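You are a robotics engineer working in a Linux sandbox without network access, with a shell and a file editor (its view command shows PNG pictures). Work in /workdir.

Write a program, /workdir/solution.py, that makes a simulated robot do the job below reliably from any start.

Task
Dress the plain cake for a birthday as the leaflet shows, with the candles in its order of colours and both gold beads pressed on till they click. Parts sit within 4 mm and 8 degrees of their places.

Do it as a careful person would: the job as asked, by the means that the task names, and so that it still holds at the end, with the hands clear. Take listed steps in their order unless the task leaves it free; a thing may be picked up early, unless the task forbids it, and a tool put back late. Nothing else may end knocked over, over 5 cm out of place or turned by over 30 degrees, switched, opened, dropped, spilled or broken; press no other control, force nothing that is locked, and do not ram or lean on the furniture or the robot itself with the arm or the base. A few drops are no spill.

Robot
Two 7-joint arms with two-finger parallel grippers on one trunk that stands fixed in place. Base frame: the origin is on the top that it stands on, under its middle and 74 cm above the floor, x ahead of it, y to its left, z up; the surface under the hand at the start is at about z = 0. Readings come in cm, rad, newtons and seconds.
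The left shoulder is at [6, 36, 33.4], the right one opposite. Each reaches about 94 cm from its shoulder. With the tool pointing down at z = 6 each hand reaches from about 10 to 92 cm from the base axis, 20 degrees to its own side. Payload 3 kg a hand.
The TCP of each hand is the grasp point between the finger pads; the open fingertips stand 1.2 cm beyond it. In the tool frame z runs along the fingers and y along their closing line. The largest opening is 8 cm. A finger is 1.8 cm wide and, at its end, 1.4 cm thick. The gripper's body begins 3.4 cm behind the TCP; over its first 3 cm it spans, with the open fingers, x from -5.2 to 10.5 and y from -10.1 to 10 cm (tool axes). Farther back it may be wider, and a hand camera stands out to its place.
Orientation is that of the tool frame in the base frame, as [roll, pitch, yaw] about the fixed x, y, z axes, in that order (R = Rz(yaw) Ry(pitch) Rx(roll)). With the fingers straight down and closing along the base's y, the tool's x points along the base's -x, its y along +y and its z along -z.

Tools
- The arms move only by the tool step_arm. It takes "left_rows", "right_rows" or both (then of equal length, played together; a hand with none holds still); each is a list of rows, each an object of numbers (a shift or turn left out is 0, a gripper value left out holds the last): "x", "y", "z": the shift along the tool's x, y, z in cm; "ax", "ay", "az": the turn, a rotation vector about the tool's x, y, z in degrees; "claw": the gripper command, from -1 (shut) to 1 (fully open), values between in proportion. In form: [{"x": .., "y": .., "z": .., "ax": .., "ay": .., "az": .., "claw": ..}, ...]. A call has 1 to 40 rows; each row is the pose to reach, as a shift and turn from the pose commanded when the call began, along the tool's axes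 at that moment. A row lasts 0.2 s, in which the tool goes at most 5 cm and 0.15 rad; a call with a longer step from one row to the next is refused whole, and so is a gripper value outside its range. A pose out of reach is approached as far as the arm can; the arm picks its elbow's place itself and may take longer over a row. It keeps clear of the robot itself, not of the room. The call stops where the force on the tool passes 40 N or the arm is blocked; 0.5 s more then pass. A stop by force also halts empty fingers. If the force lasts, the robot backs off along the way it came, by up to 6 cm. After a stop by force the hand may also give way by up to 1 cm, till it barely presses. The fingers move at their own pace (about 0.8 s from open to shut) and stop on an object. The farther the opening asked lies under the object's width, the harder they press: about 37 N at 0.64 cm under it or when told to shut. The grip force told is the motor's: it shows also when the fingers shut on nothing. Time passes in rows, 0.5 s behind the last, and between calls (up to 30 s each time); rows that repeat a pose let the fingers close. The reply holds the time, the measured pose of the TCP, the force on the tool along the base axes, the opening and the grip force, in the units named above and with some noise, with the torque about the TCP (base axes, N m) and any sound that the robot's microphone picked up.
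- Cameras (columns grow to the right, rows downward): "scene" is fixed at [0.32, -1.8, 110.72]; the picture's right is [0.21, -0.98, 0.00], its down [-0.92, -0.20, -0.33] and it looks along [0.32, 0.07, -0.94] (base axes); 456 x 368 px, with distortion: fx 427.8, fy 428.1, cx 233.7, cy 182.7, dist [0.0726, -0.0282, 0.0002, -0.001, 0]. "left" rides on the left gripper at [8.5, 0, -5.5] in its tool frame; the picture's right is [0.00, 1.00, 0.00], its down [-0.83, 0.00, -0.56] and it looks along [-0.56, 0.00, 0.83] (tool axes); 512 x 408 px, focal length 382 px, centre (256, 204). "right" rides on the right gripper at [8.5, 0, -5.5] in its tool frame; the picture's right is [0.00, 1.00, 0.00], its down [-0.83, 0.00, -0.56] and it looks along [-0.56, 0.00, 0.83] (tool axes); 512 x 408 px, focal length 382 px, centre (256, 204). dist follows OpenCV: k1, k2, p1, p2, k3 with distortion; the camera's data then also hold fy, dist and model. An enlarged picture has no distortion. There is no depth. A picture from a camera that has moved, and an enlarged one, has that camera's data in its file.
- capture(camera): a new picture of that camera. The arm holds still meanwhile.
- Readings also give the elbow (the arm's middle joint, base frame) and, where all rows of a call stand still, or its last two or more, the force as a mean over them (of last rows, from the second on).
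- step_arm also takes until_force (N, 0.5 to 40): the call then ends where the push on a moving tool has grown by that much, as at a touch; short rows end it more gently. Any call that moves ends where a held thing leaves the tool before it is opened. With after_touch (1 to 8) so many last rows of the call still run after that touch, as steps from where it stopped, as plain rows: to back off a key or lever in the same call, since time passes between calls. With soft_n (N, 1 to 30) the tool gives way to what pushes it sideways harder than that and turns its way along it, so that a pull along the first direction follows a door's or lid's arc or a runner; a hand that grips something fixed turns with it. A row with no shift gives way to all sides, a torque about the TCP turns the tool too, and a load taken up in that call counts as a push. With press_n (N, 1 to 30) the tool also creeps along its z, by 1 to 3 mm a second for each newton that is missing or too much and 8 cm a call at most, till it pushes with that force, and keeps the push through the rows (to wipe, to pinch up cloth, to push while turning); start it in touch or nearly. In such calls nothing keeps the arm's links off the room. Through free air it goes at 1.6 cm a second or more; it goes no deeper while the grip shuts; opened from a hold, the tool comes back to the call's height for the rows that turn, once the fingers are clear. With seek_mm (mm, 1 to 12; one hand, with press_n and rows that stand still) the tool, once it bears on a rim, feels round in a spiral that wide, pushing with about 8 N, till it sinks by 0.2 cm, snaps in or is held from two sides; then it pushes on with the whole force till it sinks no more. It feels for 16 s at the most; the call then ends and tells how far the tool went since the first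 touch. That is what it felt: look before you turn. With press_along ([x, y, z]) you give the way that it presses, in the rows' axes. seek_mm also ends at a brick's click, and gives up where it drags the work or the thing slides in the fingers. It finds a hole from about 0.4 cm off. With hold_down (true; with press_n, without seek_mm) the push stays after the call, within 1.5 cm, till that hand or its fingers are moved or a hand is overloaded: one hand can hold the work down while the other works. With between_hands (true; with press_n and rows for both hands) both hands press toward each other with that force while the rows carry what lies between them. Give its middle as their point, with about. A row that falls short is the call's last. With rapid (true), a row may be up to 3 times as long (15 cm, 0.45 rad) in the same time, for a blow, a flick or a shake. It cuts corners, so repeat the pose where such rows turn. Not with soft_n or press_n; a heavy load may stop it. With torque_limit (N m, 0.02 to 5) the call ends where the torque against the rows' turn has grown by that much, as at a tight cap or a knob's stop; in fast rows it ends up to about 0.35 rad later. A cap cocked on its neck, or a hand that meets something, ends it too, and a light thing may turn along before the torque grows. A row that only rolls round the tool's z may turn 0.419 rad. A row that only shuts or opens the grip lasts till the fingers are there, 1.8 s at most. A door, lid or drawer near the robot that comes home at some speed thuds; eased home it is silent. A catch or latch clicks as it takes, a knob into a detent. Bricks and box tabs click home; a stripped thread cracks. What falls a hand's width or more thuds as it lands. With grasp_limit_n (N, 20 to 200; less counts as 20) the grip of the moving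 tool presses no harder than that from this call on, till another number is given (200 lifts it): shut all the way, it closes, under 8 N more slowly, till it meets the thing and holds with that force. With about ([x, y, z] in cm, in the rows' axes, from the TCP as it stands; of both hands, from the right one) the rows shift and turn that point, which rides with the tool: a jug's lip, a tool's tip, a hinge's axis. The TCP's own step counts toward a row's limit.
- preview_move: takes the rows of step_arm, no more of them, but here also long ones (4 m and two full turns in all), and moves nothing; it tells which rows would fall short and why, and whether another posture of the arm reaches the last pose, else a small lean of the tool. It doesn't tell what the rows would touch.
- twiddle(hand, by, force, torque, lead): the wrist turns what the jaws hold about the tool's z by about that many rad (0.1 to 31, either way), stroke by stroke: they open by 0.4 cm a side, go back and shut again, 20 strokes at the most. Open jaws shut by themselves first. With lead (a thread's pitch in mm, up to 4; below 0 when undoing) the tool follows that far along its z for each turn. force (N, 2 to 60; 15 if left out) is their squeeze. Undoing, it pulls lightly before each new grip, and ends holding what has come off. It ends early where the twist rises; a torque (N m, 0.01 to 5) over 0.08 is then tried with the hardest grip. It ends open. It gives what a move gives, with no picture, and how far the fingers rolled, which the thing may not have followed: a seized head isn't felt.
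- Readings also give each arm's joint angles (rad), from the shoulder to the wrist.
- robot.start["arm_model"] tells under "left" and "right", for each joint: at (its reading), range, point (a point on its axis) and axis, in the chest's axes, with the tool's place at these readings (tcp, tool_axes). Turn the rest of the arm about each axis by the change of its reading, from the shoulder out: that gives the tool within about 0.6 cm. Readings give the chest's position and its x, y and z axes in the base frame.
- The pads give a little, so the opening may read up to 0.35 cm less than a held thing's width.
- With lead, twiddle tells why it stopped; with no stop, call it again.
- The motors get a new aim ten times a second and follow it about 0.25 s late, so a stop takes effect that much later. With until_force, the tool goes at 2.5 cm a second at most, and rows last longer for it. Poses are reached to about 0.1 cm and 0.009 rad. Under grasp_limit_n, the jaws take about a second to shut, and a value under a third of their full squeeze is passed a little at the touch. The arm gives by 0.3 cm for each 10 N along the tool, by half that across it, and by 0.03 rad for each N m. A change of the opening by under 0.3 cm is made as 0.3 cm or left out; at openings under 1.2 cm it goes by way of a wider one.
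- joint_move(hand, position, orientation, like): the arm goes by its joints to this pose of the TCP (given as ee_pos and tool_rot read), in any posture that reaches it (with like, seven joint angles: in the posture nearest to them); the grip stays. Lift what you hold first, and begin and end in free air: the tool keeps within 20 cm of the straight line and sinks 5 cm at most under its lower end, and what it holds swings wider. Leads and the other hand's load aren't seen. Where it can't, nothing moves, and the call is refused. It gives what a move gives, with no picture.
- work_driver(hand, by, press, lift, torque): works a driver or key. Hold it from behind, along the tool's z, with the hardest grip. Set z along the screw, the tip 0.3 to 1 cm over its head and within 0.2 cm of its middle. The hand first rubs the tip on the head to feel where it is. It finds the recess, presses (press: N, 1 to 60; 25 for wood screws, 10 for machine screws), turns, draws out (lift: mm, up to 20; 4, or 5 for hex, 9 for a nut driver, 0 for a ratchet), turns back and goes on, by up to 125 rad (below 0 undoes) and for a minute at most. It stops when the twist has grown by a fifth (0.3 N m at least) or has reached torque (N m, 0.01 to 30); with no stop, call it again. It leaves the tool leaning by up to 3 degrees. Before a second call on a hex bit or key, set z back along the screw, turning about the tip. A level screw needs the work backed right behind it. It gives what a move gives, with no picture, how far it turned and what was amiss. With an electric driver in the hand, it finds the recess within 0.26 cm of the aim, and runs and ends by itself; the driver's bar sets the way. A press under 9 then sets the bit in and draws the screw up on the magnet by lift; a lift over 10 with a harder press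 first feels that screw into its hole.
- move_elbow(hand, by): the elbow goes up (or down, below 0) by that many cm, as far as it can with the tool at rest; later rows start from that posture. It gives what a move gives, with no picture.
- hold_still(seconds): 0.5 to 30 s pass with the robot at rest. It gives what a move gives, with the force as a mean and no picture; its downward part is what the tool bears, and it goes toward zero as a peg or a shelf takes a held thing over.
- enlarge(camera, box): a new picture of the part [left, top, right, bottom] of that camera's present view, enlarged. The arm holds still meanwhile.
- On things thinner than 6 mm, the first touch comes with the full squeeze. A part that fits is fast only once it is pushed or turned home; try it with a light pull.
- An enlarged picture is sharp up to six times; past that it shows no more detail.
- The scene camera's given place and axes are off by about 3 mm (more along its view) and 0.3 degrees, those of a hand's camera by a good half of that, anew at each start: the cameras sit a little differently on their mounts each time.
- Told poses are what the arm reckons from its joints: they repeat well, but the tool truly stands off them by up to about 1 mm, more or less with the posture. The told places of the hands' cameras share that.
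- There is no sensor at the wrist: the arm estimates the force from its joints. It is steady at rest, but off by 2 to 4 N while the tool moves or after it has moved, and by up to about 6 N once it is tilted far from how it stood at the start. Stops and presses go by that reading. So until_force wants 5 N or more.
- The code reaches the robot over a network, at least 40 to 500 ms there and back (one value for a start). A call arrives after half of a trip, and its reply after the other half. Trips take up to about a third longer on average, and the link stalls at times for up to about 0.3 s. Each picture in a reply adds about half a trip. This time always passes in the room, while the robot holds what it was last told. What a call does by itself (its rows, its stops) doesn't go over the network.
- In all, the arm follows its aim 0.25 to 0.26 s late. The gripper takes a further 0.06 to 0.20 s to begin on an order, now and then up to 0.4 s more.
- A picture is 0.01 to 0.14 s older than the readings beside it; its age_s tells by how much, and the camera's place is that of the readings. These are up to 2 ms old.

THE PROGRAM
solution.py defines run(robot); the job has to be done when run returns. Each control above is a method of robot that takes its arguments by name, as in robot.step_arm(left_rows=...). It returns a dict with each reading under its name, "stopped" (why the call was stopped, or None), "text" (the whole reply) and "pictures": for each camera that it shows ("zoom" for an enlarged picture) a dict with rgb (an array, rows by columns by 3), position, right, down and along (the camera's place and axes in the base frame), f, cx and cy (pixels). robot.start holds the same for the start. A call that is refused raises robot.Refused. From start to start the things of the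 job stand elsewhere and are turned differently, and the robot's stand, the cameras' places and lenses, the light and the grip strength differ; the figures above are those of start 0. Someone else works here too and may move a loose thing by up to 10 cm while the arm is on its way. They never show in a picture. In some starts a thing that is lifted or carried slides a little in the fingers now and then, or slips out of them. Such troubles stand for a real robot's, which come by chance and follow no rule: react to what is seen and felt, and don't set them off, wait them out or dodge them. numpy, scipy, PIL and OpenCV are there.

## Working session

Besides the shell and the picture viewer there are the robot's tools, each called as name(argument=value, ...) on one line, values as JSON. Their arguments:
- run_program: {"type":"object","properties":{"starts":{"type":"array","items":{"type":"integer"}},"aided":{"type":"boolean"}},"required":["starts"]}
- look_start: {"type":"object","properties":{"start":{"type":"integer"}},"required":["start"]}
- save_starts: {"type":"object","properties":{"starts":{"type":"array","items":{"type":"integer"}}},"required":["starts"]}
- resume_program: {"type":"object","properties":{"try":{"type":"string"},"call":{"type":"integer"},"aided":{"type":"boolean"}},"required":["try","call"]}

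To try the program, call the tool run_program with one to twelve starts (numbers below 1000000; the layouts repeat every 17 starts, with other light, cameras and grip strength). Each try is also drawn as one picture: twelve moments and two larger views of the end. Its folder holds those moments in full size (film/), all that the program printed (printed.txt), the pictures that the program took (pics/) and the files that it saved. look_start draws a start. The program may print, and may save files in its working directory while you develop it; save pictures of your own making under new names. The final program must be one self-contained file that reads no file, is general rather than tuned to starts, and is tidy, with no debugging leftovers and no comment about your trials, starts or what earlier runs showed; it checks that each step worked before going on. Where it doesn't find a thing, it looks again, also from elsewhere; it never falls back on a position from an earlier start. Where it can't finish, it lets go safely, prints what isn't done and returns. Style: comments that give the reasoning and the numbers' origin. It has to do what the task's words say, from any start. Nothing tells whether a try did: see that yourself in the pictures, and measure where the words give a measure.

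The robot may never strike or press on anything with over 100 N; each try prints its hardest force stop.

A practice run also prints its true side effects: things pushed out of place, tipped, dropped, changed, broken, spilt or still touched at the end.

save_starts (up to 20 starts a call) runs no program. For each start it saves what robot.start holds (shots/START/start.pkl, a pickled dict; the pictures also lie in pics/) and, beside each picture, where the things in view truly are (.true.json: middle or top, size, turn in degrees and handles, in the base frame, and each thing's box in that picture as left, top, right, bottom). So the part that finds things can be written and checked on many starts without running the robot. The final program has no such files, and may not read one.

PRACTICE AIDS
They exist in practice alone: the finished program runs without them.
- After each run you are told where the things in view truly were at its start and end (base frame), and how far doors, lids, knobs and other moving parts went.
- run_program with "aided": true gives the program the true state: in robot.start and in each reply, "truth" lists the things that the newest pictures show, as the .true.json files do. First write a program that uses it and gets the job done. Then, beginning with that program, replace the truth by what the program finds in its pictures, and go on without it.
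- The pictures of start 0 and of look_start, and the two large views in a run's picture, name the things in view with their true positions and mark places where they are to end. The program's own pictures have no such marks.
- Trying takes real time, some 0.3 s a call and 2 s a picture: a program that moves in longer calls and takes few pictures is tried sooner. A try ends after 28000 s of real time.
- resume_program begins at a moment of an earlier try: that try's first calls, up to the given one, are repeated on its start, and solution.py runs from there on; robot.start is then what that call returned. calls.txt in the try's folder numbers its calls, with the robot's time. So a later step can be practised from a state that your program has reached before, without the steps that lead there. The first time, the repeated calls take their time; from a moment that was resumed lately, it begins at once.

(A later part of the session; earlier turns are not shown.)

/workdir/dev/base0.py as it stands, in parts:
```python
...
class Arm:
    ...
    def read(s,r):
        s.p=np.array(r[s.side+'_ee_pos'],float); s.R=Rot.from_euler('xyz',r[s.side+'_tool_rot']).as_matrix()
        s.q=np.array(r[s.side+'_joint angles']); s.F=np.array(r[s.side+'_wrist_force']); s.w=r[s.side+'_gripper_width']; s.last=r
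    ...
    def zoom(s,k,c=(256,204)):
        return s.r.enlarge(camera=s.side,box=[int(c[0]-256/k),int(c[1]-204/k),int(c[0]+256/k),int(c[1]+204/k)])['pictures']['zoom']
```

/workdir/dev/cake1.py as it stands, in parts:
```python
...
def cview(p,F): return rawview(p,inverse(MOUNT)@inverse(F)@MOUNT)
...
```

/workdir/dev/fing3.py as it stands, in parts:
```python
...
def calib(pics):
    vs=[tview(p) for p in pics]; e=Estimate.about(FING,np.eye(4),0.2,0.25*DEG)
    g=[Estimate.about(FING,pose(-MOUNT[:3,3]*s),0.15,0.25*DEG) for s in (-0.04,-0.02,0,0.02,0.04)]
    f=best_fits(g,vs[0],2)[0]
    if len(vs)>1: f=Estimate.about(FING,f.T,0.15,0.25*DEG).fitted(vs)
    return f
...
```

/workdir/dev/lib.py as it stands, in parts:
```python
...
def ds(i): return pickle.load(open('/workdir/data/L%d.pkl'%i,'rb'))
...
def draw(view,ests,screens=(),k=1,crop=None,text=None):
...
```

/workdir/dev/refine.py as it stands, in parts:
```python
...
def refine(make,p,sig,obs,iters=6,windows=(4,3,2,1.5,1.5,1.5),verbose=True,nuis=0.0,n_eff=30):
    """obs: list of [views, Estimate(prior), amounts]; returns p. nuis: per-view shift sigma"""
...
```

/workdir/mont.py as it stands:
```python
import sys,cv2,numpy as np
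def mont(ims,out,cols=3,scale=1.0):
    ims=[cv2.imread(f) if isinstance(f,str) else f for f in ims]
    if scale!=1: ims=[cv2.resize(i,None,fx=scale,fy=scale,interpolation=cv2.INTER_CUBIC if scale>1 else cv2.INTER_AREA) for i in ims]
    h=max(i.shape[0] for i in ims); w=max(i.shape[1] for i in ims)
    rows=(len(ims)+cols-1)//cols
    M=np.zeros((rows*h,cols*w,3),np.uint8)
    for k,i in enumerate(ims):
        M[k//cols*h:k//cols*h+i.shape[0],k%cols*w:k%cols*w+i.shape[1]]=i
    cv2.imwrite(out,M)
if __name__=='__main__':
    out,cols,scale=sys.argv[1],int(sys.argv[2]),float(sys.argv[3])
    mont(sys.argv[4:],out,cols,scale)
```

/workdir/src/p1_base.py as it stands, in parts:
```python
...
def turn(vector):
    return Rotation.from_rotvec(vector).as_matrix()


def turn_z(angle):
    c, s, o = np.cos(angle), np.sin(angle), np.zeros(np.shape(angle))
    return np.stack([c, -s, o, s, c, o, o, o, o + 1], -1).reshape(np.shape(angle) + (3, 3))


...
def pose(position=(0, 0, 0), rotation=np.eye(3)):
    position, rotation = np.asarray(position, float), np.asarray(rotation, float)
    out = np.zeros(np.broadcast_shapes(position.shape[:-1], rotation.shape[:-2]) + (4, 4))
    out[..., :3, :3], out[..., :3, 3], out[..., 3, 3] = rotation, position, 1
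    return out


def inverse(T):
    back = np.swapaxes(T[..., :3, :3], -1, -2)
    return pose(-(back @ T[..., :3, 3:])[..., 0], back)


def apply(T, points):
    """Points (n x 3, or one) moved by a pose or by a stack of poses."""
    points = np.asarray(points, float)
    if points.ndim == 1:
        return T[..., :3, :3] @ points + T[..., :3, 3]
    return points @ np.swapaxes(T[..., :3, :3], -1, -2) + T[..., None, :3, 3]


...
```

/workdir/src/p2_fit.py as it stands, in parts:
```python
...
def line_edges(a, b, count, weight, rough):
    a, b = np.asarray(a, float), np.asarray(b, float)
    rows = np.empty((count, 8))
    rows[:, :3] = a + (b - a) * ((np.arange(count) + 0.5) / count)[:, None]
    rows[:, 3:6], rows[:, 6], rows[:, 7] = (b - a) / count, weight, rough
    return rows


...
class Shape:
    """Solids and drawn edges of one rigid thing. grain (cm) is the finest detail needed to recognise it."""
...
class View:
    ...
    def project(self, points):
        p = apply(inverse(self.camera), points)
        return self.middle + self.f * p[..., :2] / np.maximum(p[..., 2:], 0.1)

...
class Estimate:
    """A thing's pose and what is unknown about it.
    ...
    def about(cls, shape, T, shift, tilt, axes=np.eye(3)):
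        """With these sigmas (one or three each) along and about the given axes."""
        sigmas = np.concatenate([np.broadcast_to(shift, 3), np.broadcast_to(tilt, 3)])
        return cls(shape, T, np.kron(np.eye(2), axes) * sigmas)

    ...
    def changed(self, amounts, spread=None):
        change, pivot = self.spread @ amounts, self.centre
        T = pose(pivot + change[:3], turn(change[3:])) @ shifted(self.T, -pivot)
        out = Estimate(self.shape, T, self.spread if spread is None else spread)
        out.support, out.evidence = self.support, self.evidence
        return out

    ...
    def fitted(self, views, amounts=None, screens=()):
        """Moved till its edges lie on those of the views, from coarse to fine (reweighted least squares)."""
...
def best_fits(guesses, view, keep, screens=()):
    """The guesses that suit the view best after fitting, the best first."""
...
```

View /workdir/v/a.png

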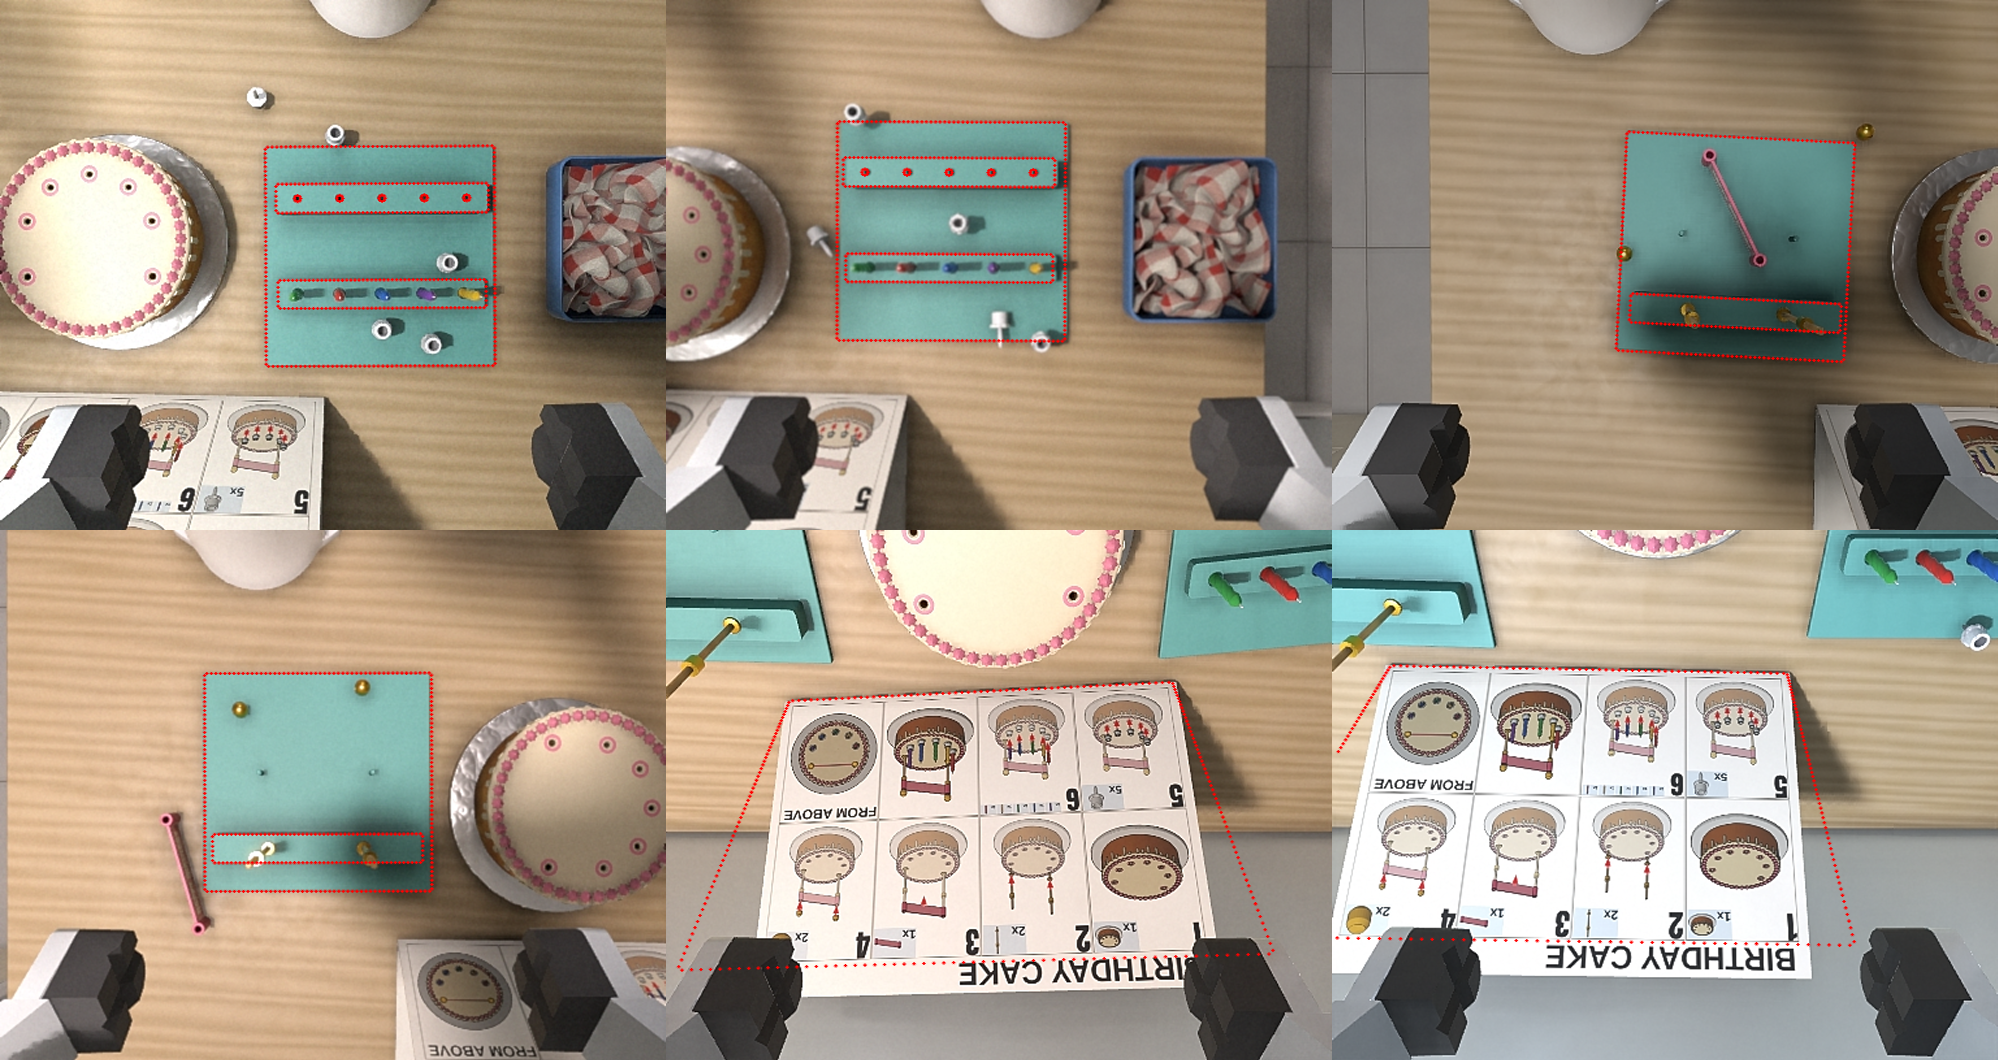

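View /workdir/v/b.png

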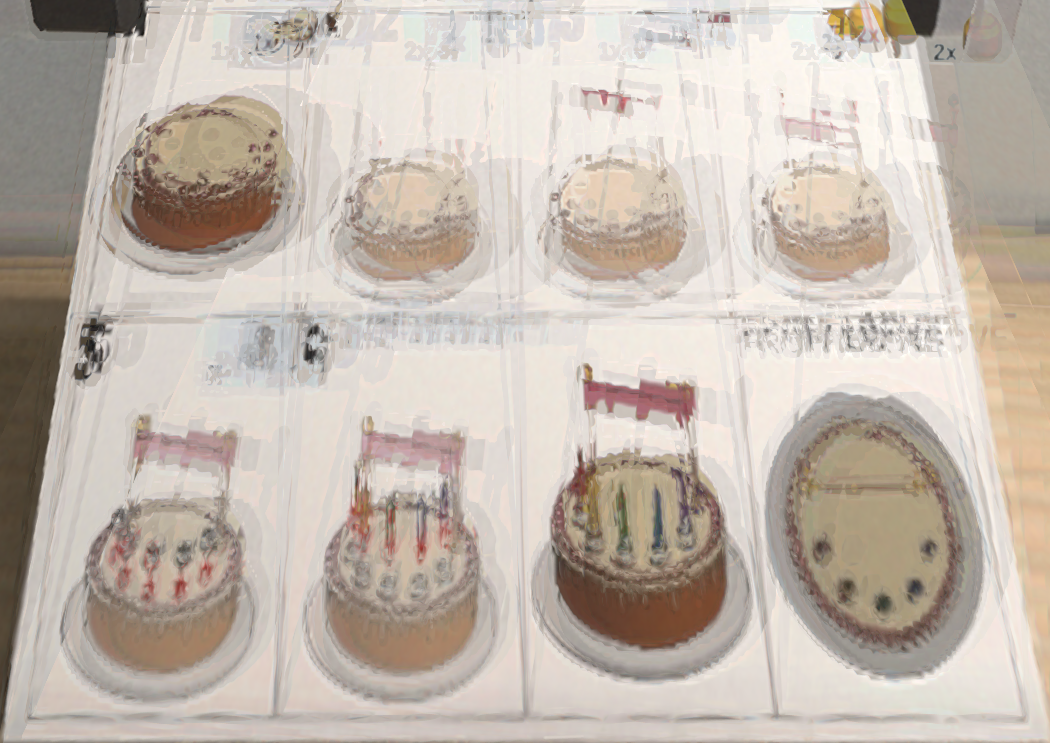

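```bash
cd /workdir && cat > dev/leaf1.py <<'E'
from parts1 import *
LT={4:(55.2,6.5,-87),10:(57.3,-1.9,-91),11:(54.8,-4.7,-91),12:(61.7,-1.8,-87),13:(61.1,-1.3,-90),14:(59.6,-8.2,-91),15:(60.7,15.4,-93)}
def sheet(p):
    c=[(-p[0],0,0),(p[0],0,0),(p[0],p[1],0),(-p[0],p[1],0),(-p[0],0,0)]
    s=Shape((0,15,0),0.3,0.5); s.drawn=np.vstack([line_edges(a,b,60,1,0) for a,b in zip(c,c[1:])]); return s
obs=[];ims=[]
for i,(x,y,yaw) in LT.items():
    data,seen=ds(i); S=[d for d in data if d['tag']=='survey']; F=calib([S[2]['pic']]).T
    vl=cview([d for d in data if d['tag']=='leaflet'][0]['pic'],F); v2=cview(S[2]['pic'],F)
    B=pose((x,y,0),turn_z(yaw*DEG))
    g=[Estimate.about(sheet((21,29.7)),B@pose((0,-9.65,0.2),turn(EX*t*DEG)),.5,2*DEG) for t in range(45,75,3)]
    e=best_fits(g,vl,5)[0]; e=Estimate.about(e.shape,e.T,.3,DEG).fitted([vl,v2])
    L=inverse(B)@e.T; print(i,L[:3,3],Rotation.from_matrix(L[:3,:3]).as_rotvec()/DEG,e.support)
    obs.append([[vl,v2],Estimate.about(e.shape,e.T,.3,DEG),np.zeros(6)]); ims.append(draw(vl,e))
q,s=refine(sheet,[21,29.7],[.3,.3],obs,iters=5,verbose=False,nuis=.1); print(q,s)
u,v=np.meshgrid(np.arange(-21,21,.04),np.arange(29.7,0,-.04)); acc=[]
for o,(x,y,yaw) in zip(obs,LT.values()):
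    T=o[1].changed(o[2]).T; L=inverse(pose((x,y,0),turn_z(yaw*DEG)))@T; print(L[:3,3],Rotation.from_matrix(L[:3,:3]).as_rotvec()/DEG)
    P=apply(T,np.stack([u,v,0*u],-1))
    acc.append(cv2.remap(o[0][0].rgb,o[0][0].project(P).astype(np.float32),None,cv2.INTER_CUBIC))
cv2.imwrite('v/b.png',np.median(acc,0).astype(np.uint8)[:,:,::-1])
E
python3 dev/leaf1.py 2>&1 | tail -20
```

```text
4 [ 0.072 -9.89   1.025] [58.895  0.15   0.263] 0.8683476802375962
10 [-0.034 -9.769  0.978] [59.194 -0.039 -0.227] 0.7215885020641708
11 [ 0.014 -9.7    0.948] [59.35   0.227 -0.042] 0.8423310983312572
12 [ 0.006 -9.719  1.013] [59.089  0.148  0.213] 0.7703633647565675
13 [-0.073 -9.776  1.049] [58.957 -0.181 -0.314] 0.7462861242664286
14 [ 0.197 -9.814  0.842] [59.179  0.191 -0.155] 0.873105948656287
15 [ 0.186 -9.847  0.992] [59.515 -0.092 -0.102] 0.8800318521447595
[20.926 29.844] [0.041 0.061]
[ 0.08  -9.847  0.871] [59.7    0.231  0.278]
[-0.054 -9.734  0.833] [59.819 -0.014 -0.236]
[-0.023 -9.662  0.785] [59.965 -0.001 -0.039]
[-0.037 -9.661  0.837] [59.872  0.094  0.163]
[-0.108 -9.727  0.892] [59.68  -0.115 -0.323]
[ 0.164 -9.792  0.761] [59.691 -0.171 -0.165]
[ 0.284 -9.755  0.766] [59.79  -0.117 -0.089]
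```

View /workdir/v/b.png

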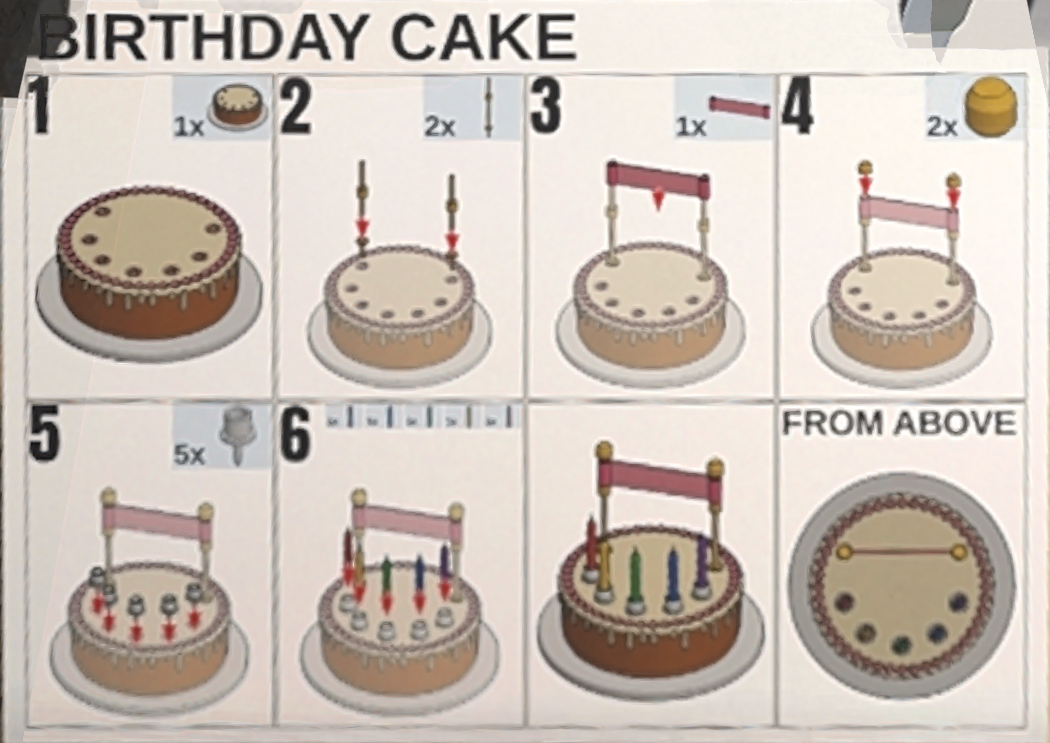

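```bash
cd /workdir
cat > /tmp/t.py <<'E'
exec(open('/workdir/dev/lib.py').read())
ims=[]
for i in (0,3,7,9,12,15):
    data,seen=ds(i)
    for d in data:
        if d['tag'].startswith('birthday'): ims.append(d['pic']['rgb'][:,:,::-1].copy())
mont(ims,'v/a.png',3,1)
E
python3 /tmp/t.py; for r in 005 006 007 008; do ls runs/${r}_start0/pics/*.png | wc -l; done; head -12 runs/006_start0/calls.txt | cut -c1-200; ls runs/006_start0/pics | grep png | tr '\n' ' '
```

```text
20
15
21
6
1 1.6 s joint_move
2 3.9 s joint_move
3 4.1 s enlarge
4 8.0 s joint_move
5 11.3 s joint_move
6 11.5 s capture
7 11.8 s enlarge
8 14.3 s joint_move
9 14.5 s capture
10 14.8 s enlarge
11 15.0 s enlarge
12 18.4 s joint_move
000_left.png 000_right.png 000_scene.png 003_zoom.png 007_left.png 008_zoom.png 011_left.png 012_zoom.png 013_zoom.png 018_zoom.png 021_zoom.png 023_zoom.png 025_zoom.png 029_zoom.png 030_zoom.png 
```

View /workdir/v/a.png

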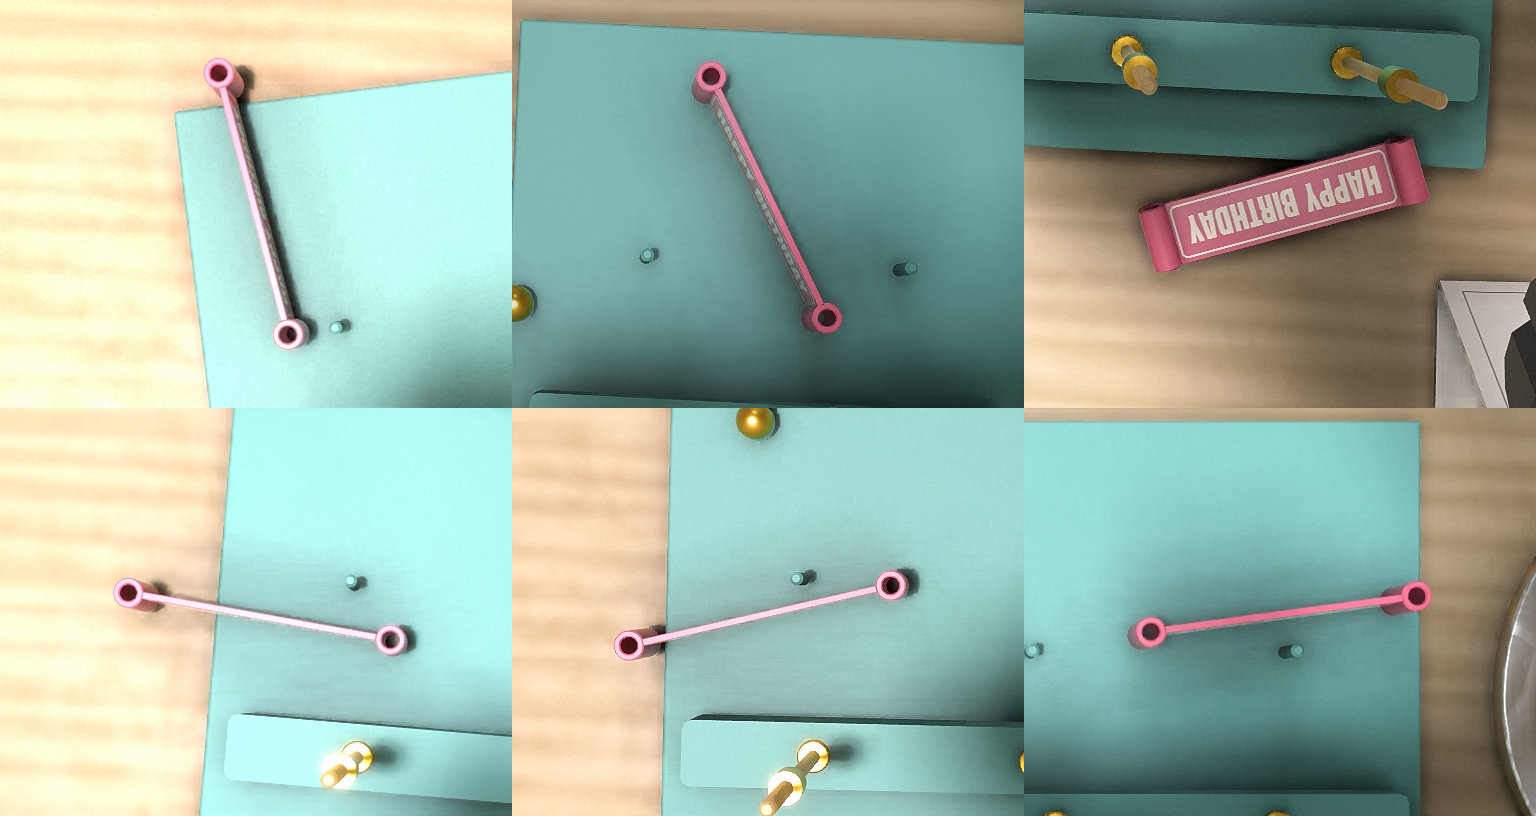

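```bash
cd /workdir && python3 - <<'E'
import glob,cv2,numpy as np,sys
sys.path.insert(0,'.')
from mont import mont
ims=[]
for f in sorted(glob.glob('runs/00[3-9]_start0/pics/*zoom.png')+glob.glob('runs/01[0-2]_start0/pics/*zoom.png')):
    im=cv2.resize(cv2.imread(f),(170,135),interpolation=cv2.INTER_AREA); cv2.putText(im,f[6:8]+'/'+f.split('/')[-1][:3],(2,12),0,.45,(255,0,0),1); ims.append(im)
print(len(ims)); mont(ims,'v/b.png',11,1)
E
```

```text
92
```

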